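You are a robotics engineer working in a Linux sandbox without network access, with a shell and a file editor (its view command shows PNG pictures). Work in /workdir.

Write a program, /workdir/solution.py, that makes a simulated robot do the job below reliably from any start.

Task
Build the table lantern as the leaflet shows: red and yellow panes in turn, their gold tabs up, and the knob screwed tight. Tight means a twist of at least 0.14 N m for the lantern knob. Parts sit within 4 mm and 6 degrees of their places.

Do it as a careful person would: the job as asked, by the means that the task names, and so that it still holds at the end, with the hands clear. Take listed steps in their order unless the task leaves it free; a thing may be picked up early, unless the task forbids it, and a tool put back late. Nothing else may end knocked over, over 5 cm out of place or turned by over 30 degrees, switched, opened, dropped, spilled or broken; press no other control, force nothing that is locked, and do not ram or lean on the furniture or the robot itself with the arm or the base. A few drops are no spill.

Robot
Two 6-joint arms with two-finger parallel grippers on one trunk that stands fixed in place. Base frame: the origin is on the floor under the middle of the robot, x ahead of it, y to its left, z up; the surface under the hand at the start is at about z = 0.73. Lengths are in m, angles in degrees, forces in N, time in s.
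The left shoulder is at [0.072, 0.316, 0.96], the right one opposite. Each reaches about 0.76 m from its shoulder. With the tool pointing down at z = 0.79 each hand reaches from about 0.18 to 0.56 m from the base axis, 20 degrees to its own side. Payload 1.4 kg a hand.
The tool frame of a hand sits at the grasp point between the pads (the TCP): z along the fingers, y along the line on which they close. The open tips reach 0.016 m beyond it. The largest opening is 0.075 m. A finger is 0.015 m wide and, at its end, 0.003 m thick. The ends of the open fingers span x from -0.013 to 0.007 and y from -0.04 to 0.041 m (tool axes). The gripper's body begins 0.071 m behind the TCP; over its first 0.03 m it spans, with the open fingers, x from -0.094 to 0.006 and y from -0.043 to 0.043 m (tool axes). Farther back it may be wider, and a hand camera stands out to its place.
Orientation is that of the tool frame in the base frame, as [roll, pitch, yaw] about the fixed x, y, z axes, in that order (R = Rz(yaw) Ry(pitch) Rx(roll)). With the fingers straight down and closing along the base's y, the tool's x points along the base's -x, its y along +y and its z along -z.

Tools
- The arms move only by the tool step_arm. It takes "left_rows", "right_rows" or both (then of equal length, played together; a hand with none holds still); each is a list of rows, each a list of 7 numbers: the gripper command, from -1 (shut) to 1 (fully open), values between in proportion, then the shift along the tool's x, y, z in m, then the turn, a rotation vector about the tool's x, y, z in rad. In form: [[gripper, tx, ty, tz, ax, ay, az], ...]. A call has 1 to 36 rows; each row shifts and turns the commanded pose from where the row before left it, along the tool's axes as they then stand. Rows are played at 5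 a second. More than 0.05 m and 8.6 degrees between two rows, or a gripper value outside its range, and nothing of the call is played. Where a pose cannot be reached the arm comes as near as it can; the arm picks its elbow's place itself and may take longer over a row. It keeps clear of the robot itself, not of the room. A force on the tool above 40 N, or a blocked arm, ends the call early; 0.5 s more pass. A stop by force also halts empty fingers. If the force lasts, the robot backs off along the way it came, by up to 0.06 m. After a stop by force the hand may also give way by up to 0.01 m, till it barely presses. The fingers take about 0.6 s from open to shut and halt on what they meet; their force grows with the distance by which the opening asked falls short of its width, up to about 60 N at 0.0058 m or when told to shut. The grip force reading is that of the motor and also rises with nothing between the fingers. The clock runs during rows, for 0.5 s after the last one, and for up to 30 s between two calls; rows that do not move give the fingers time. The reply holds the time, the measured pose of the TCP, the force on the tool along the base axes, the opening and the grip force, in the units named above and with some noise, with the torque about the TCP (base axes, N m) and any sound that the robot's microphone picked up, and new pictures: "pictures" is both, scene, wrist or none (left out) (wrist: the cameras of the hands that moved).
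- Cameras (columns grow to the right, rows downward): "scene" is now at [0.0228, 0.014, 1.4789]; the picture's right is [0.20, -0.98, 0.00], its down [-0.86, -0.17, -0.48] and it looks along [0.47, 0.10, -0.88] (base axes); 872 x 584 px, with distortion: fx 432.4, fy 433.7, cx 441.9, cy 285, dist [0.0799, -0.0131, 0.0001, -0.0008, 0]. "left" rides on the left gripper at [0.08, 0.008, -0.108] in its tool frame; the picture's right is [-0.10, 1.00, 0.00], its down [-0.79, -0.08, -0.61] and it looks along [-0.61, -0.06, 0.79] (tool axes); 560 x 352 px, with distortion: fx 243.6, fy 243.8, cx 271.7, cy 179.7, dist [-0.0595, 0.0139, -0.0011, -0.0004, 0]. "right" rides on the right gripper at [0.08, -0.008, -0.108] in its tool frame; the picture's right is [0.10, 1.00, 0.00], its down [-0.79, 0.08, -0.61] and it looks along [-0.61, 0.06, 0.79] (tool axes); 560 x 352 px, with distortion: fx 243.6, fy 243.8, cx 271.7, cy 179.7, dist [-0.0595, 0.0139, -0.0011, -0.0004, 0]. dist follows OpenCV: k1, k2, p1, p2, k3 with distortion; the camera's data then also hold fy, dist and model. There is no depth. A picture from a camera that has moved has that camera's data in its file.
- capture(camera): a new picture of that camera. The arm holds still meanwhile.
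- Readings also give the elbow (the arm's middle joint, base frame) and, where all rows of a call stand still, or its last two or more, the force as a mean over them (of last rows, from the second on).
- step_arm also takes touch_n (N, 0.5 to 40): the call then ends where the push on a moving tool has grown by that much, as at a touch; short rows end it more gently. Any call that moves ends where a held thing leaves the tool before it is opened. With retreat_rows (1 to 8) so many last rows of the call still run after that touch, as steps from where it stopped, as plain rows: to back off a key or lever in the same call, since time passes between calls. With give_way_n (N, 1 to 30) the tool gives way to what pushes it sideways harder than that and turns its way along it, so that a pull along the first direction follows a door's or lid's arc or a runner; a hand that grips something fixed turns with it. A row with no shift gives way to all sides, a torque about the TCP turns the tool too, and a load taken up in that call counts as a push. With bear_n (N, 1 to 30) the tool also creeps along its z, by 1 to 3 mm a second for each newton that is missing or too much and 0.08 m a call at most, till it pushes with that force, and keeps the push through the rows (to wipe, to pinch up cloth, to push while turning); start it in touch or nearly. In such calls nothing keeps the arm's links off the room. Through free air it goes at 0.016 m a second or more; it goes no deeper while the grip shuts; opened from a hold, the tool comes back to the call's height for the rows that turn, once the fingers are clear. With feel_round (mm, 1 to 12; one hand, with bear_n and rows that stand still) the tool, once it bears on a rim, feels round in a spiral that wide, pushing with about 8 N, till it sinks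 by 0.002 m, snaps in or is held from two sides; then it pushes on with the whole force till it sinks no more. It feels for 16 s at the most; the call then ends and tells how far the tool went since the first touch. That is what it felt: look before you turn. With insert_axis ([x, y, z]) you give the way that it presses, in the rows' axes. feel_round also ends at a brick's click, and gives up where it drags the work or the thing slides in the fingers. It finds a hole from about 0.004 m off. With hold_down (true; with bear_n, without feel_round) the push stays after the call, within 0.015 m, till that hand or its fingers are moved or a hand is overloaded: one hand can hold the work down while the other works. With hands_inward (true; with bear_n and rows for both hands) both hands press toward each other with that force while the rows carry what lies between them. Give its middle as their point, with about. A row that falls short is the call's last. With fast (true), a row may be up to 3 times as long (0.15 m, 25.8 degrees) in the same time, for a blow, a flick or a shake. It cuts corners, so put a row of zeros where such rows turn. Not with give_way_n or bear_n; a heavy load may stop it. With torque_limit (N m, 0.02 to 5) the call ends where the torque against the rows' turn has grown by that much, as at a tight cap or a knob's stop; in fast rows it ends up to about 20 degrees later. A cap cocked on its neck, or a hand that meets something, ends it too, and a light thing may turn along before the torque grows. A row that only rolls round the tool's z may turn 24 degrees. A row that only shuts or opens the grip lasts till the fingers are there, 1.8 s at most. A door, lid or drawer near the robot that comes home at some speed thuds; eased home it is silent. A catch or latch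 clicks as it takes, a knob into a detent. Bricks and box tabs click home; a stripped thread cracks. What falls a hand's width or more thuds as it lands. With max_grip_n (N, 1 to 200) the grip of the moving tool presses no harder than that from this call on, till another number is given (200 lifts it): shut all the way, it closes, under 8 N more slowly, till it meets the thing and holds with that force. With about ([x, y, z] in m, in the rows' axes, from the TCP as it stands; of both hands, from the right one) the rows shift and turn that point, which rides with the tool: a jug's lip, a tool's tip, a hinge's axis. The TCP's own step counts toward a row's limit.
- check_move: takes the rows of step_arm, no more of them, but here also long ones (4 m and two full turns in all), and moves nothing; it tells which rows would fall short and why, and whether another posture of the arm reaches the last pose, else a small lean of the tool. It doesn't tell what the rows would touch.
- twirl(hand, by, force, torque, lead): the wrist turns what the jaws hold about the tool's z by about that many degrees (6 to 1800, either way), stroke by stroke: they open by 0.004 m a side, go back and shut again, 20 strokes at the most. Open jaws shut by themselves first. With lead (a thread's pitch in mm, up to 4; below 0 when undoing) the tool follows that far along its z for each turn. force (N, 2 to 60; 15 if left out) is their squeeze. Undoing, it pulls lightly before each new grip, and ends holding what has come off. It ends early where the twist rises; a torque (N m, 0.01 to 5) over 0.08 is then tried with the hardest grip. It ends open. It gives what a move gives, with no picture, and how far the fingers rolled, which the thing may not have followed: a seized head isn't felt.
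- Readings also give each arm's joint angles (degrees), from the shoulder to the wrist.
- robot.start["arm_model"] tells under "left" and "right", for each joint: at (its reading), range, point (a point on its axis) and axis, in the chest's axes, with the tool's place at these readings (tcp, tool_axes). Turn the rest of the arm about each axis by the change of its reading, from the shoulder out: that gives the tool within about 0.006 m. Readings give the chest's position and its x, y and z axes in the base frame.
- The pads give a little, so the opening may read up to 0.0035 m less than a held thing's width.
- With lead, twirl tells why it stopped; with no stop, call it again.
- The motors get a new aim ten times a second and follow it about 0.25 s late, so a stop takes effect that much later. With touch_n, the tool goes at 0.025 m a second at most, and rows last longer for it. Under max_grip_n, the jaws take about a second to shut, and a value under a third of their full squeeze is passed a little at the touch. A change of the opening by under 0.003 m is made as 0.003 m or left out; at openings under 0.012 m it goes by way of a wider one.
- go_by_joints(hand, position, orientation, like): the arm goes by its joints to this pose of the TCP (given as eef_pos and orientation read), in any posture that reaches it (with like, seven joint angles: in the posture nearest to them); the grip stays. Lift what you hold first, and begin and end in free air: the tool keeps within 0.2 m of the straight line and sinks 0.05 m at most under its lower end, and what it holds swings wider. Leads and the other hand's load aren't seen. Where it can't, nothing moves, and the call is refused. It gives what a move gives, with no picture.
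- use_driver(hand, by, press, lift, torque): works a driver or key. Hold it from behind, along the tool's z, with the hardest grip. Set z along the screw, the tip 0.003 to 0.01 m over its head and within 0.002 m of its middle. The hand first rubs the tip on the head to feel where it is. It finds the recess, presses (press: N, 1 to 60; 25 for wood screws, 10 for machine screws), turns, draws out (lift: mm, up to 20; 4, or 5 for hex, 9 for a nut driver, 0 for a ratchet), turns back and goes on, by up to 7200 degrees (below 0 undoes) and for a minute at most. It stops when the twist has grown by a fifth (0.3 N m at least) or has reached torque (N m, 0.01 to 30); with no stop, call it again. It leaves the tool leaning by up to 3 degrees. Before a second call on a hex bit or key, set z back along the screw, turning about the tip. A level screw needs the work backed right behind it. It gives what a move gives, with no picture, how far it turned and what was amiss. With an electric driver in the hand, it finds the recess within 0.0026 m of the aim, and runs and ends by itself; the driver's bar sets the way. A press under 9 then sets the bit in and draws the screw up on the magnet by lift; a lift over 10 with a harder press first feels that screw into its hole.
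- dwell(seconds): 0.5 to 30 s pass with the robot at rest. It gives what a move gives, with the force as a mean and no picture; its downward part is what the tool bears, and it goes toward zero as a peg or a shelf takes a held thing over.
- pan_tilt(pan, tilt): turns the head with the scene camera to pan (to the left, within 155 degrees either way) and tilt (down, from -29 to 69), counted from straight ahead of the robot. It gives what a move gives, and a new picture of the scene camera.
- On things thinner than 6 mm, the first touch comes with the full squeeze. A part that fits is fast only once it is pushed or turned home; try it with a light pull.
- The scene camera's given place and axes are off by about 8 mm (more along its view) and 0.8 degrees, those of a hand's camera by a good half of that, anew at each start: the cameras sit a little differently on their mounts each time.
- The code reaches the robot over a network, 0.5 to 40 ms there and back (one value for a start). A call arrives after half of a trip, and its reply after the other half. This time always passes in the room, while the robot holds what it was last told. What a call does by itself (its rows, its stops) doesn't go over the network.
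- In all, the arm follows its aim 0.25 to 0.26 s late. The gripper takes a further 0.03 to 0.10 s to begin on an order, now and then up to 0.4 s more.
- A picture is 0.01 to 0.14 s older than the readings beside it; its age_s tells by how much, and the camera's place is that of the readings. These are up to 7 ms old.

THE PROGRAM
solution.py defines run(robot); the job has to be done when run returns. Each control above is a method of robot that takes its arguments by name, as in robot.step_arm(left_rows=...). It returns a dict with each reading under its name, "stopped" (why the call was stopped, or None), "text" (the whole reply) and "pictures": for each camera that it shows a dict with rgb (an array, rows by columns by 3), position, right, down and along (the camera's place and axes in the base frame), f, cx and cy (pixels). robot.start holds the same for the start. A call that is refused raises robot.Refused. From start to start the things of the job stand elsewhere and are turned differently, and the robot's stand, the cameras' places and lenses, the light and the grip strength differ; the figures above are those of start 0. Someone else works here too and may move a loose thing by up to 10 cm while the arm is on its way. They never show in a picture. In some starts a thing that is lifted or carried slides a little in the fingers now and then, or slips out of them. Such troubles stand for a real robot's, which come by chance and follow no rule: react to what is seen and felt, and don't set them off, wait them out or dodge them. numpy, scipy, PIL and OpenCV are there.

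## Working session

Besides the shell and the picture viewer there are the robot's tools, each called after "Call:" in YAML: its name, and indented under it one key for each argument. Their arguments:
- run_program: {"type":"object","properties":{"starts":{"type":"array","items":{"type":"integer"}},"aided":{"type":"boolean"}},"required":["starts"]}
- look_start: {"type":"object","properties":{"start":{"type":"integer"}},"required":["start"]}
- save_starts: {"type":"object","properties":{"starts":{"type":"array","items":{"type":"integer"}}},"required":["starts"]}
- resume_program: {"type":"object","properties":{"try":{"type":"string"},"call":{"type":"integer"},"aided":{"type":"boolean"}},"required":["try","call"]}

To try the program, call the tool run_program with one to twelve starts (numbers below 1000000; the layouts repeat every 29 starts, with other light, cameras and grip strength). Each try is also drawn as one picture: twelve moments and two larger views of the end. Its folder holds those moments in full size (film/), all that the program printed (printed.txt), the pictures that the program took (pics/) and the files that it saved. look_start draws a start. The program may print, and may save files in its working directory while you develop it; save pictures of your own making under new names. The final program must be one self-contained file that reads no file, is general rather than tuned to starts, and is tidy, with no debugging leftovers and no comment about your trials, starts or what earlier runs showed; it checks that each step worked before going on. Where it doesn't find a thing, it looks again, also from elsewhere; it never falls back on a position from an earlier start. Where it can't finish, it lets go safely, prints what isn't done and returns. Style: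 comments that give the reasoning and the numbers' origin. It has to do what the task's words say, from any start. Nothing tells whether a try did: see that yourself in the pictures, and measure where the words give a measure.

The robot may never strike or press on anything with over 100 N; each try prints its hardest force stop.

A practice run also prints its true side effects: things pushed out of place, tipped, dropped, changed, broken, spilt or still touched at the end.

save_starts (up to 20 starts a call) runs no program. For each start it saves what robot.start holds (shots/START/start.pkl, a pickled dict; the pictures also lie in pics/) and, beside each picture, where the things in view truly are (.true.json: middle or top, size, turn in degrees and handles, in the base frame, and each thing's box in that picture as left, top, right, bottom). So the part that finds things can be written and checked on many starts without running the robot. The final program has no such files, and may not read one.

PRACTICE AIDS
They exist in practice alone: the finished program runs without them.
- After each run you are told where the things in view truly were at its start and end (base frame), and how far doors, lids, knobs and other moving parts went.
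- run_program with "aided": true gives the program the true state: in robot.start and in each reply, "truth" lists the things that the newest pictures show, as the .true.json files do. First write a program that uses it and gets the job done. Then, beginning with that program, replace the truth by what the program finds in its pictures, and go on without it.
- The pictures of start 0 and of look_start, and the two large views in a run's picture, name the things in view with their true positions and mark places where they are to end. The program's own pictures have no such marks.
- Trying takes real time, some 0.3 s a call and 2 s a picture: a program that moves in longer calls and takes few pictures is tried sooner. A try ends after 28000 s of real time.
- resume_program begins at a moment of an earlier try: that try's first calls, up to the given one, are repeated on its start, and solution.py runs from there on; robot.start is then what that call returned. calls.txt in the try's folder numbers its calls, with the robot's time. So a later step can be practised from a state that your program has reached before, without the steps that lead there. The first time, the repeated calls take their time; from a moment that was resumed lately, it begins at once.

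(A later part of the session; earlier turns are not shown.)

```bash
cd /workdir; cat src/i_moves.py
```

```text
# ---------------------------------------------------------------- moving

class Obstacles:
    """Points to keep clear of: where they truly are, and for the robot's own parts also where its readings put them."""

    def __init__(self):
        self.true = self.as_read = np.zeros((1, 3))

    def add(self, bodies, as_read=()):
        """Takes in (shape, pose) pairs."""
        self.true = np.vstack([self.true] + [apply(T, shape.skin) for shape, T in bodies])
        self.as_read = np.vstack([self.as_read] + [apply(T, shape.skin) for shape, T in as_read])

    def add_arm(self, arm, q, gap=None):
        self.add(arm.bodies(q, gap), arm.bodies(q, gap, as_read=True))


class Moves(Eyes):
    """Brings the hands to true poses, through friction and sag, and clear of all that is known."""

    def __init__(self, robot):
        super().__init__(robot)
        self.random = np.random.default_rng(0)

    def note(self, arm, reply, path=()):
        """Takes in the readings after a move along a path of joint angles."""
        for each in self.arms:
            q = each.linkage.joints(read_pose(reply, each.side))
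            each.moved([*path[:-1], q] if each is arm else [q])
            each.gap, each.twist = reply[each.side + '_finger_gap'], reply[each.side + '_wrist_torque'][2]
        thing = self.held(arm)
        if thing and abs(arm.gap - arm.span) > 3.2 * MM:
            thing.lose()
            arm.weight = 0.0
            raise Trouble('the %s slipped out of the fingers' % thing.name)

    def play(self, arm, aims, path=(), **options):
        """Commands joint angles, one set to a row; a step that is too long for a row is split."""
        rows = []
        for T in arm.linkage.tool(np.array(aims)):
            way = step_between(arm.command, T)
            count = int(max(np.linalg.norm(way[:3]) / 0.048, np.linalg.norm(way[3:]) / (8.4 * DEG))) + 1
            for left in range(count, 0, -1):
                # Rounded as the robot reads it, lest its sum of the rows and ours drift apart.
                step = (step_between(arm.command, T) / left).round(4)
                rows.append([float(arm.grip), *step.tolist()])
                arm.command = nudge(arm.command, step)
        for first in range(0, len(rows), 36):
            reply = self.robot.step_arm(**{arm.side + '_rows': rows[first:first + 36]}, **options)
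            if reply['stopped'] or 'out of reach' in reply['text']:
                arm.command = read_pose(reply, arm.side)
                self.note(arm, reply)
                raise Trouble(reply['stopped'] or 'the %s arm fell short' % arm.side)
        self.note(arm, reply, path)

    def follow(self, arm, path):
        """Leads the joints along a list of readings, each by as much as friction and load hold it back.

        A joint that is to stay is aimed at the middle of its friction, where it does not creep.
        Returns how far each joint fell short, and how far it last ran one way.
        """
        anchor, aims, run = arm.q, [], np.zeros(6)
        for q in path:
            step = np.where(np.abs(q - anchor) > 0.07 * DEG, q - anchor, 0)
            run = np.where(step * run < 0, 0, run) + step
            anchor = anchor + step
            lead = np.where(run > 0, arm.lead[1], np.where(run < 0, arm.lead[0], arm.lead.mean(axis=0)))
            # Tiny moves meet less of the friction.
            lead = lead * (1 - np.array([.5, 0, .4, .6, .4, .4]) * np.exp(-np.abs(run) / (0.25 * DEG)))
            aims.append(np.clip(anchor + lead * arm.friction(q) + arm.weight * arm.sag(q), Linkage.LOW, Linkage.HIGH))
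        self.play(arm, aims + aims[-1:], path)
        return anchor - arm.q, run

    @staticmethod
    def adapt(arm, short, run):
        """Learns from how far the joints fell short after a move through free air."""
        for way, moved in enumerate([run < -1 * DEG, run > 1 * DEG]):
            arm.lead[way] += 0.2 * np.clip(short, -0.4 * DEG, 0.4 * DEG) * moved

    def trace(self, arm, poses):
        """Moves the tool through true poses, of which the first is about the present one."""
        path = arm.joints_for(poses)
        if arm.linkage.room(path[1:]).min() < -1 * DEG:
            raise Trouble('out of reach of the %s arm' % arm.side)
        travel = np.where(np.abs(path[-1] - arm.q) > 0.1 * DEG, np.sign(path[-1] - path[-2]), arm.travel)
        return self.follow(arm, list(arm.joints_for(poses[1:], travel)))

    def line(self, arm, T, pace=10 * MM, free=True):
        """Moves the tool straight to a true pose, by `pace` a row; not free: it may bear on something."""
        start = arm.world()
        way = gap_between(start, T)
        count = int(max(np.linalg.norm(way[:3]) / pace, np.linalg.norm(way[3:]) / (3 * DEG))) + 1
        outcome = self.trace(arm, np.array([pose(start[:3, 3] + share * way[:3], rot(share * way[3:]) @ start[:3, :3])
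                                            for share in np.arange(count + 1) / count]))
        if free:
            self.adapt(arm, *outcome)

    def settle(self, arm, T, points, tolerance, slack=Z):
        """Corrects until points that ride on the tool stand where pose T would put them, less exactly along `slack`.

        A joint that is moved comes to rest some 0.15 degrees off at random, so each correction
        uses only those joints that gain more than they spoil.
        """
        weights, damping, extra = np.eye(3) - 0.7 * np.outer(slack, slack), 0.06 ** 2 * len(points), np.zeros(6)
        for attempt in range(12):
            now = apply(arm.world(), points)
            miss = ((apply(T, points) - now) @ weights).ravel()
            if np.abs(miss).max() < tolerance * (1 + 0.08 * attempt):
                return
            _, pivots, axes = arm.linkage.frames(arm.q)
            levers = (np.cross(axes[:, None], now - pivots[:, None]) @ weights).reshape(6, -1).T
            options = []
            for used in list(itertools.product([0, 1], repeat=6))[1:]:
                A = levers * used
                step = np.linalg.solve(A.T @ A + damping * np.eye(6), A.T @ miss)
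                cost = np.sum((miss - A @ step) ** 2) + np.sum((0.1 * DEG * A) ** 2) + damping * step @ step
                options.append((cost, step))
            step = min(options, key=lambda option: option[0])[1]
            sense = np.sign(step)
            step = step + arm.bent(arm.q) - arm.bent(arm.q, np.where(sense, sense, arm.travel))
            step += sense * 0.07 * DEG * (np.abs(step) < 0.07 * DEG)
            before, extra = arm.q, extra * (extra * sense > 0)
            self.follow(arm, [before + step + extra])
            # A joint that stuck is asked for more the next time.
            extra = np.where(np.abs(arm.q - before) < 0.3 * np.abs(step), extra + 0.15 * DEG * sense, 0)

    def relax(self, arm):
        """Takes the strain off the joints where they stand."""
        self.follow(arm, [arm.q])

    def open_jaws(self, arm, opening):
        grip = 2 * opening / JAW_SPAN - 1
        if grip != arm.grip:
            arm.grip = grip
            self.play(arm, [arm.linkage.joints(arm.command)] * 2)

    def shut_jaws(self, arm, squeeze):
        arm.grip = -1.0
        self.play(arm, [arm.linkage.joints(arm.command)] * 3, max_grip_n=squeeze)

    def sync(self, arm):
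        """Makes the robot's commanded pose the present one, which rows then count from; False if it refuses."""
        T = arm.linkage.tool(arm.q)
        place, angles = T[:3, 3].round(4), Rotation.from_matrix(T[:3, :3]).as_euler('xyz', degrees=True).round(1)
        try:
            reply = self.robot.go_by_joints(hand=arm.side, position=place.tolist(), orientation=angles.tolist())
        except self.robot.Refused:
            return False
        arm.command = euler_pose(place, angles)
        self.note(arm, reply)
        return True

    # ------------------------------------------------------------ finding a way

    def fixtures(self, skip=()):
        """The robot's trunk and all things at rest but those in `skip`."""
        fixed = Obstacles()
        fixed.add([(self.TRUNK, self.trunk())], [(self.TRUNK, EYE)])
        fixed.add([(thing.shape, thing.world()) for thing in self.resting() if thing not in skip])
        return fixed

    def obstacles(self, arm):
        """All that this arm must not touch."""
        other, obstacles = self.other(arm), self.fixtures()
        obstacles.add_arm(other, other.q)
        obstacles.add([(thing.shape, thing.world()) for thing in self.things if thing.parent is other])
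        return obstacles

    def clearance(self, arm, q, obstacles, gap=None, laden=True):
        """Distance of the arm and its load from the obstacles, the table and the furniture beside it, up to 60 mm."""
        bodies, as_read, thing = arm.bodies(q, gap), arm.bodies(q, gap, as_read=True), self.held(arm)
        # The robot guards its own parts by its readings, errors and all, and stops some 4 mm short of them.
        # That distance is known exactly, so it counts double.
        least = 2 * (nearest(as_read, obstacles.as_read, 34 * MM) - 4 * MM)
        for jaws, wrist, upper, *_ in (bodies, as_read) if q[2] > 120 * DEG else ():
            # Folded so far, the hand nears its own upper arm.
            hand = np.vstack([apply(T, shape.skin[::3]) for shape, T in (jaws, wrist)])
            own = nearest([upper], hand, 10 * MM) - 3 * MM
            least = least if own > 0 else min(least, own)
        if thing and laden:
            load = bodies[0][1] @ thing.T
            least = nearest(bodies[2:4], apply(load, thing.shape.skin), least)
            bodies.append((thing.shape, load))
        corners = np.vstack([apply(T, shape.corners) for shape, T in bodies])
        beside = TABLE_SIZE[1] / 2 + 0.1 - np.abs(corners[:, 1] - self.table[1, 3]).max()
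        return nearest(bodies, obstacles.true, min(least, corners[:, 2].min() - TABLE, beside))

    @staticmethod
    def between(arm, a, b):
        """Readings from a to b, at most 25 mm and 5 degrees apart at the tool."""
        T = arm.linkage.tool(np.linspace(a, b, 21))
        turns = Rotation.from_matrix(T[1:, :3, :3] @ T[:-1, :3, :3].transpose(0, 2, 1)).magnitude()
        shifts = np.linalg.norm(np.diff(T[:, :3, 3], axis=0), axis=1)
        count = 20 * max(shifts.max() / (25 * MM), turns.max() / (5 * DEG))
        return list(np.linspace(a, b, int(count) + 2)[1:])

    def route(self, arm, goal):
        """Readings that lead to the goal clear of everything: straight in the joints, or by raised poses."""
        obstacles, ends = self.obstacles(arm), [arm.q, goal]
        margins = [(self.clearance(arm, q, obstacles) - 2 * MM, arm.world(q)[:3, 3]) for q in ends]

        def free(a, b):
            # On the move the tool is up to 15 mm off its way; near the ends the way may be as tight as they are.
            for q in self.between(arm, a, b):
                here = arm.world(q)[:3, 3]
                needed = min(22 * MM, *(margin + 0.1 * np.linalg.norm(here - place) for margin, place in margins))
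                if self.clearance(arm, q, obstacles) < needed:
                    return False
            return True

        # Chains of stops grow from both ends in turn, upward at first and ever more at random, until two meet.
        random, trees = self.random, [[[q]] for q in ends]
        for attempt in range(300):
            side = attempt % 2
            chain = trees[side][-1]
            for other in sorted(trees[1 - side], key=len)[:4]:
                if free(chain[-1], other[-1]):
                    stops = (other + chain[::-1]) if side else (chain + other[::-1])
                    return [q for a, b in zip(stops, stops[1:]) for q in self.between(arm, a, b) + [b]]
            tree, wild = trees[1 - side], min(1, attempt / 12)
            for _ in range(30):
                chain = tree[random.integers(len(tree))]
                T = arm.world(chain[-1])
                T = pose(T[:3, 3] + random.uniform(0.02, 0.1) * Z + wild * (random.normal(0, 0.04, 3) - 0.02 * X),
                         rot(wild * random.normal(0, 0.15, 3)) @ T[:3, :3])
                q = arm.joints_for(T)
                if arm.linkage.room(q) > 2 * DEG and T[2, 3] < 1.25 and free(chain[-1], q):
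                    tree.append(chain + [q])
                    break
        raise Trouble('no free way for the %s arm' % arm.side)

    def travel(self, arm, T):
        q = arm.joints_for(T)
        if arm.linkage.room(q) < -1 * DEG:
            raise Trouble('out of reach of the %s arm' % arm.side)
        self.adapt(arm, *self.follow(arm, self.route(arm, q)))

    def back_off(self, arm):
        """Lifts the hand straight up, as far as it can, until it and its load are clear of the parts."""
        fixed = self.fixtures()
        for _ in range(7):
            T = raised(arm.world(), 30 * MM)
            gains = self.clearance(arm, arm.q, fixed) < 12 * MM and T[2, 3] < 1.08
            if gains and arm.linkage.room(arm.joints_for(T)) > 0:
                self.line(arm, T, 5 * MM, free=False)

    def park(self, arm):
        """Folds the arm away, more or less far if it or its load needs the room."""
        obstacles = self.obstacles(arm)
        options = [arm.berth + ahead * DEG * np.array([0, 1, -.7, -.3, 0, 0]) for ahead in (0, -15, 15, 30)]
        q = max(options, key=lambda q: min(self.clearance(arm, q, obstacles), 25 * MM))
        if np.abs(arm.q - q).max() > 3 * DEG:
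            self.follow(arm, self.route(arm, q))

    # ------------------------------------------------------------ posting a hand's camera

    def watch(self, arm, target, dip, across=None, busy=None, wanted=()):
        """Posts an idle arm where its camera sees a place from about `dip` above; False if it cannot.

        across: a heading that the line of sight should cross; busy: the room that the other arm will need;
        wanted: points that should not be hidden.
        """
        tools = [arm.world()]
        for facing, slope, distance in itertools.product(AROUND, (-25, -15, -5, 5, 15), np.arange(0.23, 0.5, 0.05)):
            down = dip + slope * DEG
            sight = np.cos(down) * heading(facing * DEG) - np.sin(down) * Z
            # The camera sees past the fingers best some 18 degrees off the tool's axis.
            tools.append(grasp(target - distance * sight, facing * DEG, 72 * DEG - down) @ pose(-arm.mount[:3, 3]))
        tools = np.array(tools)
        q, cameras = arm.joints_for(tools), tools @ arm.mount
        sights = target - cameras[:, :3, 3]
        # Near is sharp; the elbow should stay over the robot's own platform; staying put saves a move.
        merits = -2 * np.abs(np.linalg.norm(sights, axis=1) - 0.27) - 0.7 * np.abs(np.arcsin(-unit(sights)[:, 2]) - dip)
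        merits -= 0.3 * np.maximum(np.sign(arm.linkage.base[1]) * q[:, 0], 0) + 0.3 * np.maximum(-q[:, 1], 0)
        if across is not None:
            merits += np.abs(np.sin(np.arctan2(sights[:, 1], sights[:, 0]) - across))
        x, y, z = apply(inv(cameras[0]), target)
        merits[0] += 0.12 if abs(x) < 0.35 * z and -0.55 * z < y < -0.1 * z and z < 0.5 else -np.inf
        merits[arm.linkage.room(q) < 3 * DEG] = -np.inf
        obstacles, busy = self.obstacles(arm), busy or Obstacles()
        screens = Group([(thing.shape, thing.world()) for thing in self.resting()] + [(self.TRUNK, self.trunk())])
        best, best_merit = None, -np.inf
        for each in np.argsort(-merits):
            if merits[each] <= best_merit:
                break
            # What stands within a hand's breadth of the target belongs to the view.
            points = np.array([target - 0.13 * unit(sights[each]), *wanted])
            blocked, *hidden = screens.hides(points, cameras[each, :3, 3], 3 * MM)
            merit = merits[each] - 0.6 * sum(hidden) / max(len(hidden), 1)
            if not blocked and merit > best_merit:
                # The other arm gets a wider berth than things at rest; an arm that stays put is surer of its place.
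                room = min(self.clearance(arm, q[each], obstacles, JAW_SPAN) + 15 * MM,
                           self.clearance(arm, q[each], busy, JAW_SPAN))
                if room > (40 if each else 33) * MM:
                    best, best_merit = each, merit
        if best is None:
            return False
        if best:
            self.travel(arm, tools[best])
        self.open_jaws(arm, JAW_SPAN)
        return True

    def peer(self, target, dip=55 * DEG, across=None):
        """Looks down on a place with the nearest idle hand that can, and checks all that shows."""
        for arm in sorted(self.arms, key=lambda arm: np.linalg.norm(arm.linkage.base - target)):
            if not self.held(arm) and self.watch(arm, target, dip, across):
                view = self.picture(arm.camera)
                self.survey(view, arm.camera)
                return view, arm.camera
        return None
```

```bash
cd /workdir; cat src/j_hands.py
```

```text
# ---------------------------------------------------------------- taking, fitting and setting down

# hold: the tool's pose in the part's frame; goal: which of the goals on offer.
Plan = namedtuple('Plan', 'arm grip hold goal')


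class Hands(Moves):
    """Picks parts up and brings them into their seats or onto the table."""

    # The corners of the hand that come nearest to the table: fingertips, body, camera.
    KEEL = mm((6, 0, 15), (-7, 0, 15), (-94, 0, -65), (92, 0, -95), (111, 0, -120))
    LEAD_IN = 15 * MM       # a part is brought to this height over its first touch

    # ------------------------------------------------------------ choosing how

    def ease(self, arm, grip, poses, heights):
        """How well an arm can have each hold on a part at these poses and heights, in radians; -inf: not at all."""
        tools = poses[..., None, :, :] @ grip.holds
        true = inv(arm.shift()) @ tools
        room = np.min([arm.linkage.room(arm.linkage.joints(backed(true, h)) - arm.errors[0]) for h in heights], axis=0)
        lowest = (tools[..., 2, :3] @ self.KEEL.T).min(axis=-1) + tools[..., 2, 3] + heights[0]
        able = (room > 2 * DEG) & (lowest > TABLE + 1.5 * MM) & (np.abs(tools[..., 2, 1]) < 0.6)
        lean = np.abs(np.arccos(-tools[..., 2, 2].clip(-1, 1)) - grip.tilt * DEG)
        return np.where(able, np.minimum(room, 15 * DEG) + 0.1 * room - 0.25 * lean, -np.inf)

    def ways(self, thing, T):
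        """(arm, grip, ease of each hold) for taking a thing at T (... x 4 x 4, all upright or all lying)."""
        grips = thing.kind.grips if T[..., 2, 2].mean() > 0.7 else thing.kind.side_grips
        return [(arm, grip, self.ease(arm, grip, T, (0, thing.kind.rise))) for arm in self.arms for grip in grips]

    def present_ways(self, thing):
        """The ways to take a thing as it stands now; a thing in the hand stays there."""
        if thing.parent in self.arms:
            return [(thing.parent, thing.parent.holding._replace(holds=inv(thing.T)[None]), np.array([20 * DEG]))]
        return [(arm, grip._replace(holds=grip.holds[take > -np.inf]), take[take > -np.inf])
                for arm, grip, take in self.ways(thing, thing.world())]

    def heights(self, thing):
        """The heights over its seat at which a part must be within reach."""
        joint = thing.kind.joint
        return np.linspace(joint.rest, joint.entry + self.LEAD_IN, 3)

    def prospect(self, ways, goals, heights):
        """The ease of the best way to one of the goals, by reach alone."""
        return np.max([np.minimum(take, self.ease(arm, grip, goals, heights).max(axis=-2)).max(axis=-1, initial=-np.inf)
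                       for arm, grip, take in ways], axis=0)

    def confines(self, arm, skip):
        """What an arm has to keep clear of at best, that is with the other arm folded away."""
        obstacles, other = self.fixtures(skip), self.other(arm)
        obstacles.add_arm(other, other.berth)
        return obstacles

    def roomy_ways(self, thing):
        """The present ways to take a thing, less those that would bring the arm up against the robot itself."""
        for arm, grip, take in self.present_ways(thing):
            robot = self.confines(arm, self.things)
            rooms = [self.clearance(arm, arm.joints_for(thing.world() @ hold), robot, grip.opening, False)
                     for hold in grip.holds]
            yield arm, grip, np.where(np.array(rooms) > 1 * MM, take, -np.inf)

    def choose(self, thing, goals, heights, worth=0):
        """The plan that leaves the joints most room and the hand clear at both ends, or None."""
        options = []
        for arm, grip, take in self.present_ways(thing):
            put = self.ease(arm, grip, goals, heights)
            merits = np.minimum(take, put) + 0.3 * (take + put) + np.reshape(worth, (-1, 1))
            # What has been tried in vain counts for less each time.
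            for hold in [hold for tried, hold in thing.tries if tried is arm]:
                merits -= 8 * DEG * np.exp(-((grip.holds - hold)[:, :3, :3] ** 2).sum(axis=(1, 2)) / (20 * DEG) ** 2)
            options += [(merits[goal, hold], Plan(arm, grip, grip.holds[hold], goal))
                        for goal, hold in np.argwhere(np.isfinite(merits))]
        obstacles, rooms = {arm: self.confines(arm, [thing]) for arm in self.arms}, {}

        def room(plan, T, heights):
            arm, opening, tool = plan.arm, plan.grip.opening, T @ plan.hold
            key = (arm, opening, heights[-1], (tool.round(3) + 0.0).tobytes())
            if key not in rooms:
                rooms[key] = min(self.clearance(arm, arm.joints_for(backed(tool, h)), obstacles[arm], opening, False)
                                 for h in heights)
            return rooms[key]

        # Up to 8 mm, each millimetre of room for the hand counts like a degree and a half of the joints'.
        best, best_merit = None, -np.inf
        for merit, plan in sorted(options, key=lambda option: -option[0]):
            if merit < best_merit or len(rooms) > 1200:
                break
            in_hand = thing.parent is plan.arm
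            at_take = 8 * MM if in_hand else room(plan, thing.world(), np.linspace(0, thing.kind.rise, 3))
            if at_take > 0.5 * MM:
                both = np.minimum([at_take, room(plan, goals[plan.goal], heights)], 8 * MM)
                merit -= 1.5 * DEG * (16 - both.sum() / MM)
                if both.min() > 0.5 * MM and merit > best_merit:
                    best, best_merit = plan, merit
        return best

    def free_poses(self, thing, rest, step, turns):
        """Poses in which a thing can rest on the table clear of all others, with these headings."""
        corners = apply(rest, thing.shape.corners)
        places = self.grid(step, 0)
        poses = np.array([pose(place, turn * Z) for place in places[places[:, 0] < 0.62] for turn in turns])
        others = self.fixtures([thing]).true
        rim = corners[ConvexHull(corners[:, :2]).vertices]
        rim = np.vstack([rim, (rim + np.roll(rim, 1, axis=0)) / 2, rim / 2])
        rims = rim @ poses[:, :3, :3].transpose(0, 2, 1) + poses[:, None, :3, 3]
        taken = cKDTree(others[others[:, 2] < TABLE + 0.2, :2])
        clear = taken.query(rims[..., :2], distance_upper_bound=0.02)[0].min(axis=1) > 15 * MM
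        on_top = (np.abs(apply(inv(self.table), rims)[..., :2]) < TABLE_SIZE / 2 - 10 * MM).all(axis=(1, 2))
        return poses[clear & on_top] @ rest

    # ------------------------------------------------------------ doing it

    def marks(self):
        """The large things at rest, by which the cameras keep their bearings."""
        return [thing for thing in self.things[:6] if thing.parent not in self.arms]

    def confirm(self, cameras, things):
        """Looks at the things and at the large ones around; one that is not there ends the step."""
        seen = self.look(cameras, [mark for mark in self.marks() if mark not in things] + things)
        for thing in things:
            if seen[thing] is False:
                raise Trouble('the %s is not where it was' % thing.name, thing)
        return seen

    def inspect(self, arm, things):
        """Looks with the hand's own camera, which cannot judge distance well, and with the two others across it."""
        return self.confirm([self.other(arm).camera, arm.camera, self.head], things)

    def post(self, arm, thing, hold, poses, heights, slant=0.0):
        """Posts the other arm clear of this one's work at the poses, where it sees the last from the side."""
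        busy = Obstacles()
        for T in [raised(T, h) for T in poses for h in (0, heights[-1], 70 * MM)]:
            busy.add_arm(arm, arm.joints_for(T @ hold), 60 * MM)
            busy.add([(thing.shape, T)])
        target = poses[-1][:3, 3] + (heights[-1] + 0.01) * Z
        tips = thing.kind.joint.points if thing.kind.joint else TIP
        wanted = [point for h in mm(-8, 5, 20) for point in apply(raised(poses[-1], heights[-1] + h), tips)]
        return self.watch(self.other(arm), target, 25 * DEG, yaw_of(poses[-1] @ hold) + slant, busy, wanted)

    def fetch(self, thing, plan, goal, heights):
        """Takes a thing, unless it is in the hand, and holds it over the goal, with the other hand looking on."""
        arm = plan.arm
        # A thing that is still in the hand has missed its goal, perhaps for a misleading view; so the view is changed.
        slant = self.random.choice([-30, 30]) * DEG if thing.parent is arm else 0.0
        posted = self.post(arm, thing, plan.hold, [thing.world(), goal], heights, slant)
        if not posted:
            self.park(self.other(arm))
        if thing.parent is not arm:
            self.take(thing, plan)
        self.travel(arm, raised(goal, heights[-1]) @ inv(thing.T))
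        if not posted:
            self.post(arm, thing, plan.hold, [goal], heights, slant)

    def take(self, thing, plan, lift=None):
        """Grips a thing and lifts it, if not by `lift`, then clear of what it sat in."""
        arm, grip, hold, _ = plan
        holder = [thing.parent] if thing.parent else []
        thing.tries = thing.tries + [(arm, hold)]
        self.open_jaws(arm, grip.opening)
        self.travel(arm, backed(thing.world() @ hold, thing.kind.rise))
        # Many like pictures from afar share their errors, and leave the filter surer than it should be.
        self.belief.loosen(thing.block, 0.5 * thing.play)
        seen = self.confirm([arm.camera], holder + [thing])[thing]
        self.line(arm, backed(thing.world() @ hold, 25 * MM))
        if not self.confirm([arm.camera], holder + [thing])[thing] and not seen:
            raise Trouble('the %s does not show clearly' % thing.name, thing)
        self.line(arm, thing.world() @ hold, 5 * MM)
        self.settle(arm, thing.world() @ hold, mm((0, -20, 8), (0, 20, 8)), 1.2 * MM)
        self.relax(arm)
        self.shut_jaws(arm, grip.squeeze)
        # The pads give about a millimetre.
        if abs(arm.gap + 1.2 * MM - grip.width) > 3 * MM:
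            self.open_jaws(arm, grip.opening)
            raise Trouble('the fingers did not close on the %s' % thing.name, thing)
        rise = thing.kind.joint.entry + self.LEAD_IN if thing.parent in self.family(self.foot) else thing.kind.rise
        self.grasped(thing, plan)
        self.line(arm, (raised if holder else backed)(arm.world(), lift or rise), 4 * MM)

    def grasped(self, thing, plan):
        """Notes that a thing is in the hand. The pads centre and square it, but it may pivot between them."""
        arm, grip, hold, _ = plan
        thing.haunts = [(thing.parent, thing.T)] if thing.parent else []
        arm.holding, arm.span, arm.weight = grip, arm.gap, thing.kind.weight
        # This frame has y across the pads and z along the thing.
        jaws = pose(apply(hold, PAD[:3, 3]), np.c_[np.cross(hold[:3, 1], Z), hold[:3, 1], Z])
        twist = min(2, MM / grip.width / DEG) * (grip.contact < FACES)      # a slip of half a millimetre at each pad
        thing.pass_to(arm, doubt([.5, 4, .5], [4, 1.5, 4 if grip.contact == FACES else 1], jaws),
                      doubt([3, 0, 3], [7 * (grip.contact == BALL), 7, twist], jaws))
        set_by_pads = [1, 3, 5][:grip.contact]
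        jacobian = np.zeros((len(set_by_pads), Belief.SIZE))
        jacobian[:, thing.block] = adjoint(inv(jaws))[set_by_pads]
        self.belief.learn(jacobian, -jacobian[:, thing.block] @ step_between(inv(hold), thing.T),
                          np.diag(spread(0.3, [.5, 0, .4])[set_by_pads] ** 2))

    def let_go(self, arm):
        """Opens the hand on a thing that already counts as resting, and lifts it clear."""
        arm.weight = 0.0
        self.relax(arm)
        self.open_jaws(arm, arm.holding.opening)
        self.line(arm, backed(arm.world(), 30 * MM), 5 * MM)
        self.back_off(arm)

    def put_down(self, thing, goal):
        arm = thing.parent
        self.inspect(arm, [thing])
        # Aimed a little under the table, the soft arm gives the load up to it.
        self.line(arm, raised(goal, -1 * MM - 0.4 * MM * arm.weight) @ inv(thing.T), 3 * MM, free=False)
        thing.lay(pose([*thing.world()[:2, 3], goal[2, 3]], goal[:3, :3]), 3, 3)
        self.let_go(arm)
        self.inspect(arm, [thing])

    def sink(self, thing, base, seat):
        """Lowers a part toward its seat as long as it goes; True if it gets there.

        Pressed onto a rim, a leaning tool skids off and drags the lantern along. So each step asks for little
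        more than the part has reached, and only the middle of a long way, where it is guided, is gone in strides.
        """
        arm, joint = thing.parent, thing.joint(base)

        def place():
            return (inv(base.world() @ seat) @ thing.world())[:3, 3]

        push = 0.0
        while place()[2] > joint.rest + 1 * MM:
            before = place()
            depth = joint.entry - before[2]
            if depth < 2 * MM:
                way = 4 * MM - depth + push
                change, _ = arm.stoop(thing.world()[:3, 3])
                self.follow(arm, [arm.q + share * way * change for share in (0.3, 0.6, 0.8, 1)])
                through, skid = place()[2] < joint.entry - 2 * MM, 0
            else:
                stride = np.clip(min(2 * depth, before[2] - 16 * MM), 6 * MM, 40 * MM)
                way = min(stride, before[2] - joint.rest + 1.5 * MM)
                goal = raised(base.world() @ seat, before[2] - way - push)
                self.line(arm, goal @ inv(thing.T), max(2 * MM, way / 8), free=False)
                through, skid = place()[2] < before[2] - 0.4 * way, np.linalg.norm((place() - before)[:2])
            if not through and (push or skid > 2 * MM or place()[2] < joint.home):
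                break
            # Friction alone may hold the arm up by 4 mm. So much more is only 1 to 2 N, and tells that from a rim.
            push = 0.0 if through else 4 * MM
        return place()[2] < joint.home

    def insert(self, thing, base, seat):
        """Brings a held part into its seat on the base, and lets go once the cameras see it there.

        Each joint that moves lands 0.3 degrees off, which is 2 mm at the tip. So the part is lined up on the arc
        that the shoulder alone will lower it along, and the other joints stand still until it has entered.
        """
        arm, joint = thing.parent, thing.joint(base)

        def aim(height):
            mouth = raised(base.world() @ seat, joint.entry - 0.5 * MM)
            change, way = arm.stoop(mouth[:3, 3])
            return arm.world(arm.joints_for(mouth @ inv(thing.T)) - height * change), way

        thing.haunts = thing.haunts[:1] + [(base, seat)]
        self.inspect(arm, [base, thing])
        # The cameras are least sure along the hand's line of sight, so a miss is followed by tries along it.
        for offset in mm(0, 0, 1.3, -1.3, 2.5, -2.5):
            self.line(arm, aim(5 * MM)[0], 4 * MM)
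            self.inspect(arm, [base, thing])
            T, way = aim(4 * MM)
            self.settle(arm, pose(offset * heading(yaw_of(T))) @ T, apply(thing.T, joint.points), joint.tolerance, way)
            for _ in range(2):
                if not self.sink(thing, base, seat):
                    break
                # A part that is pushed up in the fingers, or passes beside its seat, lets the hand sink all the same.
                self.inspect(arm, [base, thing])
                x, y, z = (inv(base.world() @ seat) @ thing.world())[:3, 3]
                if z < joint.home and np.hypot(x, y) < 6 * MM:
                    thing.seat(base, seat)
                    self.let_go(arm)
                    self.inspect(arm, [base, thing])
                    return
            self.belief.loosen(thing.block, 0.1 * thing.slip)
        raise Trouble('the %s does not go into its seat' % thing.name)
```

```bash
cd /workdir; cat src/k_job.py
```

```text
# ---------------------------------------------------------------- the job

class Job(Hands):
    """The leaflet's steps: foot, candle, six posts, crown, six panes in turn, roof, knob."""

    BOSS = 86.5 * MM        # on the roof: where the knob comes home
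    TURNING = Grip(grasps(mm(0, 0, 11.5), [0], [35]), 28 * MM, 38 * MM, 20, 35)
    SWINGS = np.arange(63, -64, -7) * DEG       # a stroke, clockwise from above: the thread is right-handed
    FIRM = 55               # N: the grip for the last strokes

    def __init__(self, robot):
        super().__init__(robot)
        self.stages = [[self.candle], self.posts, [self.crown], self.panes, [self.roof], [self.knob]]
        self.idle_twists = [0.1]        # N m: the wrist's friction, as read while the knob runs free
        self.tight = False

    # ------------------------------------------------------------ seats

    def seats(self, part):
        """What a part sits on, and its seats there (seats x the turns in which it fits each)."""
        base, places, count = {
            'candle': (self.foot, [pose(FLOOR * Z)], 24),
            'post': (self.foot, raised(np.array(SOCKETS), FLOOR + 0.5 * MM), 24),
            'crown': (self.foot, [pose(CROWN * Z)], 6),
            'pane': (self.crown, raised(np.array(SLOTS), FLOOR - CROWN), 2),
            'roof': (self.crown, [pose(4 * MM * Z)], 6),
            'knob': (self.roof, [pose(92 * MM * Z)], 24)}[part.name]
        return base, np.array(places)[:, None] @ spins(count)

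    def seat_of(self, part):
        """Which seat a part is seen to sit in, well within the task's 4 mm and 6 degrees, or None."""
        base, seats = self.seats(part)
        for index, turns in enumerate(seats if part.parent is base and not part.lost else []):
            for seat in turns:
                step = step_between(seat, part.T)
                step[2] = max(step[2], 0)       # it cannot be lower than its seat
                if np.linalg.norm(step[:3]) < 3 * MM and np.linalg.norm(step[3:5 + bool(part.kind.period)]) < 4.5 * DEG:
                    return index
        return None

    def yellow_panes(self):
        """Green over red is about 0.25 on a red pane and 0.75 on a yellow one, and there are three of each."""
        for slant in (45, -45, 0, 60, -60, 20):
            votes = {pane: np.clip((np.array(pane.tints) - 0.52) / 0.1, -1, 1).sum() / (len(pane.tints) + 10)
                     for pane in self.panes}
            ranked = sorted(votes, key=votes.get)
            if votes[ranked[3]] - votes[ranked[2]] > 0.5:
                return ranked[3:]
            # In the rack, only a slanting view gets past the neighbours.
            pane = min(ranked[2:4], key=lambda pane: len(pane.tints))
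            self.peer(pane.middle(), (55 - abs(slant) / 3) * DEG, yaw_of(pane.world()) + slant * DEG)
        raise Trouble('the panes do not show as three red and three yellow')

    def pane_orders(self, loose, free, crowns):
        """The orders of the free slots that give the loose panes their colours in turn.

        With them comes the ease of each move (orders x panes x poses of the crown).
        """
        yellow, done = self.yellow_panes(), [(pane, pane.fitted - 1) for pane in self.panes if pane.fitted]
        orders = [order for order in itertools.permutations(free)
                  if len({(pane in yellow) ^ k % 2 for pane, k in [*zip(loose, order), *done]}) == 1]
        if not orders:
            raise Trouble('the colours of the panes are not in turn')
        goals, eases = crowns[:, None, None] @ self.seats(loose[0])[1][:, :1], []
        for pane in loose:
            ways = []
            for (arm, grip, take), turn in itertools.product(self.roomy_ways(pane), spins(2)):
                # Leaning outward by over 42 degrees, the hand would have its camera down among the panes opposite.
                holds = turn @ grip.holds
                ways.append((arm, grip._replace(holds=holds), take - 30 * DEG * (holds[:, 1, 2] > np.sin(42 * DEG))))
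            eases.append(self.prospect(ways, goals, self.heights(pane)[::2]))
        return orders, np.maximum(eases, -1)[np.arange(len(loose)), :, np.array(orders)]

    def choices(self, parts):
        """(part, seat) pairs still to do, the best first.

        The hand's camera hangs low behind the fingers, so the nearest parts are taken first and the farthest
        seats are filled first.
        """
        base, seats = self.seats(parts[0])
        loose = [part for part in parts if not part.fitted]
        arm = min(self.arms, key=lambda arm: np.linalg.norm(arm.linkage.base - loose[0].world()[:3, 3]))
        loose.sort(key=lambda part: (part.parent not in self.arms, part.parent is not base,
                                     np.linalg.norm(part.world()[:2, 3] - arm.linkage.base[:2])))
        free = sorted(set(range(len(seats))) - {part.fitted - 1 for part in parts},
                      key=lambda k: -np.linalg.norm((base.world() @ seats[k, 0])[:2, 3] - arm.linkage.base[:2]))
        pairs = [(part, k) for k in free for part in loose]
        if parts is self.panes:
            orders, eases = self.pane_orders(loose, free, base.world()[None])
            ranked = sorted(zip(orders, eases[:, :, 0]), key=lambda entry: sorted(entry[1]), reverse=True)
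            # A move that needs the hand to lean far outward is made first, while the slots opposite are empty.
            pairs = list(dict.fromkeys((loose[i], order[i]) for order, ease in ranked
                                       for i in np.argsort(ease > -10 * DEG, kind='stable')))
        # A part in the hand, or one that hangs on the lantern, comes before all others.
        urgent = loose[0].parent in self.arms or loose[0].parent is base
        return [(part, k) for part, k in pairs if part is loose[0] or not urgent]

    # ------------------------------------------------------------ the steps

    def get_ready(self):
        """Finds everything with the head, then lets each hand's camera learn where its arm truly is."""
        self.survey(self.find_table(), self.head)
        self.seek(self.foot)
        for arm, thing in [(self.left, self.rack), (self.right, self.crown)]:
            for target in [self.foot, thing] if thing in self.known() else [self.foot]:
                if self.watch(arm, target.world()[:3, 3] + 0.05 * Z, 55 * DEG):
                    self.survey(self.picture(arm.camera), arm.camera)
            self.park(arm)
        for thing in self.things:
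            if thing is not self.leaflet:
                self.seek(thing)

    def convenience(self, feet):
        """For each pose of the foot, the ease of the hardest thing to be done on it."""
        places = {self.foot: feet}
        eases = []
        for parts in self.stages:
            base, seats = self.seats(parts[0])
            goals = places[base][:, None, None] @ seats
            places[parts[0]] = goals[:, 0, 0]
            if parts[0] is self.knob:
                eases.append(np.max([self.stroke(arm, goals[:, 0, 0, :3, 3])[1] for arm in self.arms], axis=0))
                continue
            if parts is self.panes:
                eases.append(self.pane_orders(parts, range(6), places[base])[1].min(axis=1).max(axis=0))
                continue
            ways = self.ways(parts[0], np.array([part.world() for part in parts]))
            ways = [(arm, grip, take.max(axis=0)) for arm, grip, take in ways]
            if not parts[0].kind.period:
                # For a round part, one turn in the seat stands for all, with any heading of the hand.
                goals = goals[:, :, :1]
                ways = [(arm, grip, take.max()) for arm, grip, take in ways]
            eases.append(self.prospect(ways, goals, self.heights(parts[0])[::2]).min(axis=1))
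        return np.maximum(eases, -10 * DEG).min(axis=0)

    def place_foot(self):
        """Where the lantern would stand out of easy reach, its foot is first set nearer, by as little as will do."""
        foot = self.foot
        self.seek(foot)
        now = -np.inf if foot.parent else self.convenience(foot.world()[None])[0]
        if now > 3 * DEG:
            return
        goals = self.free_poses(foot, EYE, 15 * MM, yaw_of(foot.world()) + np.arange(-24, 25, 12) * DEG)
        shifts = np.linalg.norm(goals[:, :2, 3] - foot.world()[:2, 3], axis=1)
        goals, shifts = goals[shifts < 0.18], shifts[shifts < 0.18]
        worth = np.minimum(self.convenience(goals), 8 * DEG)
        worth = np.where(worth > now + 1.5 * DEG, 10 * (worth - 0.3 * shifts), -np.inf)
        plan = self.choose(foot, goals, (0, 25 * MM), worth)
        if plan:
            self.fetch(foot, plan, goals[plan.goal], (0, 25 * MM))
            self.put_down(foot, goals[plan.goal])

    def shunt(self, part, goals=None):
        """Lays a part on the table, or stands a pane in the rack; so that it can then be brought to any goals given."""
        bays = [bay for bay in BAYS if part in self.panes and self.vacant(part, self.rack, bay)]
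        bays = (np.reshape(bays, (-1, 1, 4, 4)) @ spins(2)).reshape(-1, 4, 4)
        groups, worths = [self.rack.world() @ bays], []
        for rest in part.kind.rests[:2]:        # a third is too shaky to be set down in
            upright = tilt_of(rest) < 1 * DEG
            turns = np.arange(0, (part.kind.period or 1) if upright else 360, 20) * DEG
            groups.append(self.free_poses(part, rest, 40 * MM, turns))
        for poses in groups:
            # The way should be short, and end well away from the lantern.
            shift, aside = (np.linalg.norm(poses[:, :2, 3] - thing.world()[:2, 3], axis=1)
                            for thing in (part, self.foot))
            worths.append(3 * np.minimum(aside, 0.26) - 0.5 * shift)
            if goals is not None and len(poses):
                onward = self.prospect(self.ways(part, poses), goals, self.heights(part))
                worths[-1] += 2 * np.maximum(onward, -30 * DEG)
        poses, heights = np.concatenate(groups), (0, RACKED.entry + self.LEAD_IN if len(bays) else 25 * MM)
        plan = self.choose(part, poses, heights, np.concatenate(worths))
        if not plan:
            raise Trouble('no hand can handle the %s where it is' % part.name)
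        self.fetch(part, plan, poses[plan.goal], heights)
        if plan.goal < len(bays):
            self.insert(part, self.rack, bays[plan.goal])
        else:
            self.put_down(part, poses[plan.goal])

    def free_knob(self):
        """The knob comes last. Where the lantern will by then bar the way to it, it is laid elsewhere beforehand."""
        self.seek(self.knob)
        self.examine(self.knob)
        now = self.belief.save()
        for parts in self.stages[:-1]:
            base, seats = self.seats(parts[0])
            for part, turns in zip(parts, seats):
                part.seat(base, turns[0])
        goals = self.roof.world() @ self.seats(self.knob)[1][0]
        barred = self.knob.parent or not self.choose(self.knob, self.knob.world()[None], (0, 25 * MM))
        self.belief.restore(now)
        if barred:
            self.shunt(self.knob, goals)

    def examine(self, part):
        """Which end of a lying part is which, and how the small knob lies, shows only from near."""
        if (tilt_of(part.world()) > 45 * DEG or part is self.knob) and not part.parent:
            picture = self.peer(part.middle())
            if picture and not self.find(*picture, part):
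                raise Trouble('the %s does not show from near' % part.name, part)

    def add_one(self, parts):
        """Fits one more of these parts."""
        if self.survey(self.picture(self.head), self.head):
            self.take_stock()
        base, seats = self.seats(parts[0])
        for thing in [base] + parts:
            self.seek(thing)
        if self.count_in(parts):
            return
        for _ in range(3):
            for part in parts:
                self.examine(part)
            choices = self.choices(parts)
            for part, k in choices:
                goals = base.world() @ seats[k]
                plan = self.choose(part, goals, self.heights(part))
                if plan:
                    self.fetch(part, plan, goals[plan.goal], self.heights(part))
                    self.insert(part, base, seats[k, plan.goal])
                    if not self.count_in([part]):
                        raise Trouble('the %s does not sit right' % part.name)
                    return
            part, k = choices[0]
            self.shunt(part, base.world() @ seats[k])
        raise Trouble('the %s cannot be brought within reach of its seat' % part.name)

    def count_in(self, parts):
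        """Ticks off those that are newly seen in their seats; True if there are any."""
        newly = [part for part in parts if not part.fitted and self.seat_of(part) is not None]
        for part in newly:
            part.fitted = 1 + self.seat_of(part)
            part.slip = doubt([2, 2, 0], [0, 0, 2])     # the lantern's top sways on its posts
        if self.roof in newly:
            # From here on only the stud matters, and the whole roof's outline would place it a millimetre off.
            self.roof.shape = roof_shape(whole=False)
            self.belief.loosen(self.roof.block, doubt([1, 1, 0.5], 0))
        return bool(newly)

    def check_posts(self):
        """A jolt may let a post slip out of the crown and lean. Looks from both sides, and strikes such posts off."""
        for post in self.posts:
            post.slip = doubt(0.3, [4, 4, 0])
        for arm in self.arms:
            if self.watch(arm, self.foot.world()[:3, 3] + 0.09 * Z, 30 * DEG, 0):
                self.look([arm.camera], [self.foot, self.crown] + self.posts)
        for post in self.posts:
            post.fitted = 0 if self.seat_of(post) is None else 1 + self.seat_of(post)
        return all(post.fitted for post in self.posts)

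    def right_posts(self):
        """Leaning posts stand up by themselves while the crown is lifted off them; the panes stay in its slots."""
        crown, heights = self.crown, (0, 18 * MM)
        self.seek(crown)
        if crown.parent is not self.foot:
            raise Trouble('the crown has come off')
        plan = None if self.check_posts() else self.choose(crown, crown.world()[None], heights)
        if plan:
            seat = min(self.seats(crown)[1][0], key=lambda T: np.linalg.norm(T - crown.T))
            for pane in self.panes:
                pane.pass_to(self.foot, FIXED, pane.slip)
            self.post(plan.arm, crown, plan.hold, [crown.world()], heights)
            crown.fitted = 0
            self.take(crown, plan, heights[-1])
            self.insert(crown, self.foot, seat)
            self.check_posts()
        if not crown.fitted and not self.count_in([crown]):
            raise Trouble('the crown does not sit right')

    # ------------------------------------------------------------ screwing the knob down

    def stroke(self, arm, centres):
        """For a knob at these places: the heading in the middle of a stroke, and the ease of that stroke."""
        out = np.arctan2(centres[:, 1] - arm.linkage.base[1], centres[:, 0] - arm.linkage.base[0])
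        stops = [(0, swing) for swing in self.SWINGS[::3]] + [(KINDS['knob'].rise, 0)]
        knobs = np.array([[pose(centre + height * Z, (middle + swing) * Z) for height, swing in stops]
                          for centre, middle in zip(centres, out)])
        return out, self.ease(arm, self.TURNING, knobs, [0]).min(axis=(1, 2))

    def screw(self):
        """Turns the knob in strokes. The hand cannot point straight down this high, so it leans and swings round."""
        knob, hold = self.knob, self.TURNING.holds[0]
        arm = max(self.arms, key=lambda arm: self.stroke(arm, knob.world()[None, :3, 3])[1][0])
        middle, = self.stroke(arm, knob.world()[None, :3, 3])[0]
        at, lead = len(self.SWINGS) // 2, np.zeros(3)

        def tools(shift=0 * Z):
            return np.array([pose(knob.world()[:3, 3] + shift, (middle + swing) * Z) @ hold for swing in self.SWINGS])

        self.park(self.other(arm))
        self.open_jaws(arm, 50 * MM)
        self.travel(arm, tools(knob.kind.rise * Z)[at])
        self.confirm([arm.camera, self.head], [self.roof, knob])
        self.line(arm, tools()[at], 5 * MM)
        for _ in range(40):
            # The swing back ends off by much the same each time.
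            self.trace(arm, tools(lead)[at::-1])
            lead -= 0.6 * (arm.world() @ inv(hold) - knob.world())[:3, 3]
            self.belief.loosen(knob.block, doubt([.1, .1, .4], 0))
            self.confirm([arm.camera], [self.roof, knob])
            self.settle(arm, tools()[0], PAD[None, :3, 3], 1.5 * MM)
            # Until the thread has taken, the hand bears down a little.
            proud = knob.T[2, 3] - self.BOSS
            at = self.turn(arm, tools(-1 * MM * (proud > 4.3 * MM) * Z), proud < 1.7 * MM)
            self.relax(arm)
            self.open_jaws(arm, self.TURNING.opening)
            if self.tight:
                self.trace(arm, tools()[np.linspace(at, len(self.SWINGS) // 2, 10).round().astype(int)])
                self.line(arm, raised(arm.world(), knob.kind.rise), 5 * MM)
                return
        raise Trouble('the knob does not come tight')

    def turn(self, arm, path, firm):
        """Grips the knob and leads the hand along the path until the knob is tight; returns how far it got.

        A light grip lets the knob centre itself, but at 0.0075 N m for each newton it would slip before
        the knob is tight. So near the end the grip is firm, and the twist is felt every few degrees.
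        The wrist's friction wanders by 0.06 N m, so the twist is taken well over the task's 0.14 N m.
        """
        self.shut_jaws(arm, self.FIRM if firm else self.TURNING.squeeze)
        if abs(arm.gap + 1.2 * MM - self.TURNING.width) > 3 * MM:
            raise Trouble('the fingers did not close on the knob')
        at, strain = 0, 0.0
        while at < len(path) - 1 and not self.tight:
            stretch = path[at:at + (10 if not firm else 3 if strain < 0.05 else 2)]
            self.trace(arm, stretch)
            at += len(stretch) - 1
            before, strain = strain, arm.twist - np.median(self.idle_twists)
            self.tight = firm and (strain > 0.27 or min(before, strain) > 0.21)
            if not firm:
                self.idle_twists.append(arm.twist)
                if strain > 0.08:
                    firm = True
                    self.shut_jaws(arm, self.FIRM)
        return at

    # ------------------------------------------------------------ when something goes wrong

    def seek(self, thing):
        """Looks for a lost thing with the hands' cameras all over the table, beginning where it was last."""
        places = self.grid(0.2, 0.1)
        places = places[places[:, 0] < 0.75]
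        for place in sorted(places, key=lambda place: np.linalg.norm(place - thing.world()[:3, 3])):
            if thing in self.known():
                return
            self.peer(place)
        if thing not in self.known():
            raise Trouble('the %s is nowhere to be seen' % thing.name)

    def retreat(self, arm):
        """Brings an arm to rest from wherever a step has left it."""
        synced = self.sync(arm)
        if arm.grip == -1 and not self.held(arm):
            self.open_jaws(arm, min(arm.gap + 12 * MM, JAW_SPAN))
        self.back_off(arm)
        self.park(arm)
        if not synced:
            self.sync(arm)

    def withdraw(self):
        """Brings both arms to rest: first the one nearer the middle, unless the other bars its way."""
        first, second = sorted(self.arms, key=lambda arm: abs(arm.world()[1, 3]))
        try:
            self.retreat(first)
        except Trouble:
            self.retreat(second)
            second = first
        self.retreat(second)

    def take_stock(self, suspect=None):
        """Clears the head's view and looks everything over; what is not where it was counts as lost until found."""
        self.withdraw()
        view = self.picture(self.head)
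        missing = self.survey(view, self.head)
        if suspect and suspect.parent in self.arms:
            self.belief.loosen(suspect.block, 4 * suspect.slip)
        elif suspect and not suspect.astray() and suspect.root() not in missing:
            # What carries it may have been shifted, and a rack looks much the same one bay off.
            place = suspect.middle()
            self.find(view, self.head, suspect.root())
            if not suspect.fitted and np.linalg.norm(suspect.middle() - place) < 8 * MM:
                # The head sees it where a hand did not, so a hand has to look once more.
                suspect.mirages = suspect.mirages + [place]
                missing.append(suspect)
        for thing in missing:
            thing.lose()
        self.survey(view, self.head)

    def attempt(self, step, *arguments):
        """Does a step, taking stock and trying again up to four times."""
        suspect = None
        for tries in range(5):
            try:
                if tries:
                    self.take_stock(suspect)
                return step(*arguments)
            except (Trouble, self.robot.Refused, np.linalg.LinAlgError) as trouble:
                print('Trouble:', trouble)
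                suspect = getattr(trouble, 'suspect', None)
        raise Trouble('a step failed five times')

    def build(self):
        for arm in self.arms:
            self.see_fingers(arm, View(self.robot.start['pictures'][arm.side]))
        self.attempt(self.withdraw)
        self.attempt(self.get_ready)
        self.attempt(self.place_foot)
        self.attempt(self.free_knob)
        for parts in self.stages:
            while not all(part.fitted for part in parts):
                self.attempt(self.add_one, parts)
            if parts is self.panes:
                self.attempt(self.right_posts)
        self.attempt(self.screw)
        self.attempt(self.check_posts)

    def finish(self):
        """Lays down whatever is still in a hand, and parks."""
        for arm in self.arms:
            if self.held(arm):
                self.shunt(self.held(arm))
        self.withdraw()

    def undone(self):
        names = [part.name for parts in self.stages for part in parts if not part.fitted]
        steps = ['fit %d x %s' % (names.count(name), name) for name in dict.fromkeys(names)]
        return steps if self.tight else steps + ['screw the knob tight']


def run(robot):
    job = Job(robot)
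    for task in (job.build, lambda: job.attempt(job.finish)):
        try:
            task()
        except Trouble as trouble:
            print('Giving up:', trouble)
    print('Not done: ' + ', '.join(job.undone()) if job.undone() else 'The lantern is built and its knob is tight.')
```

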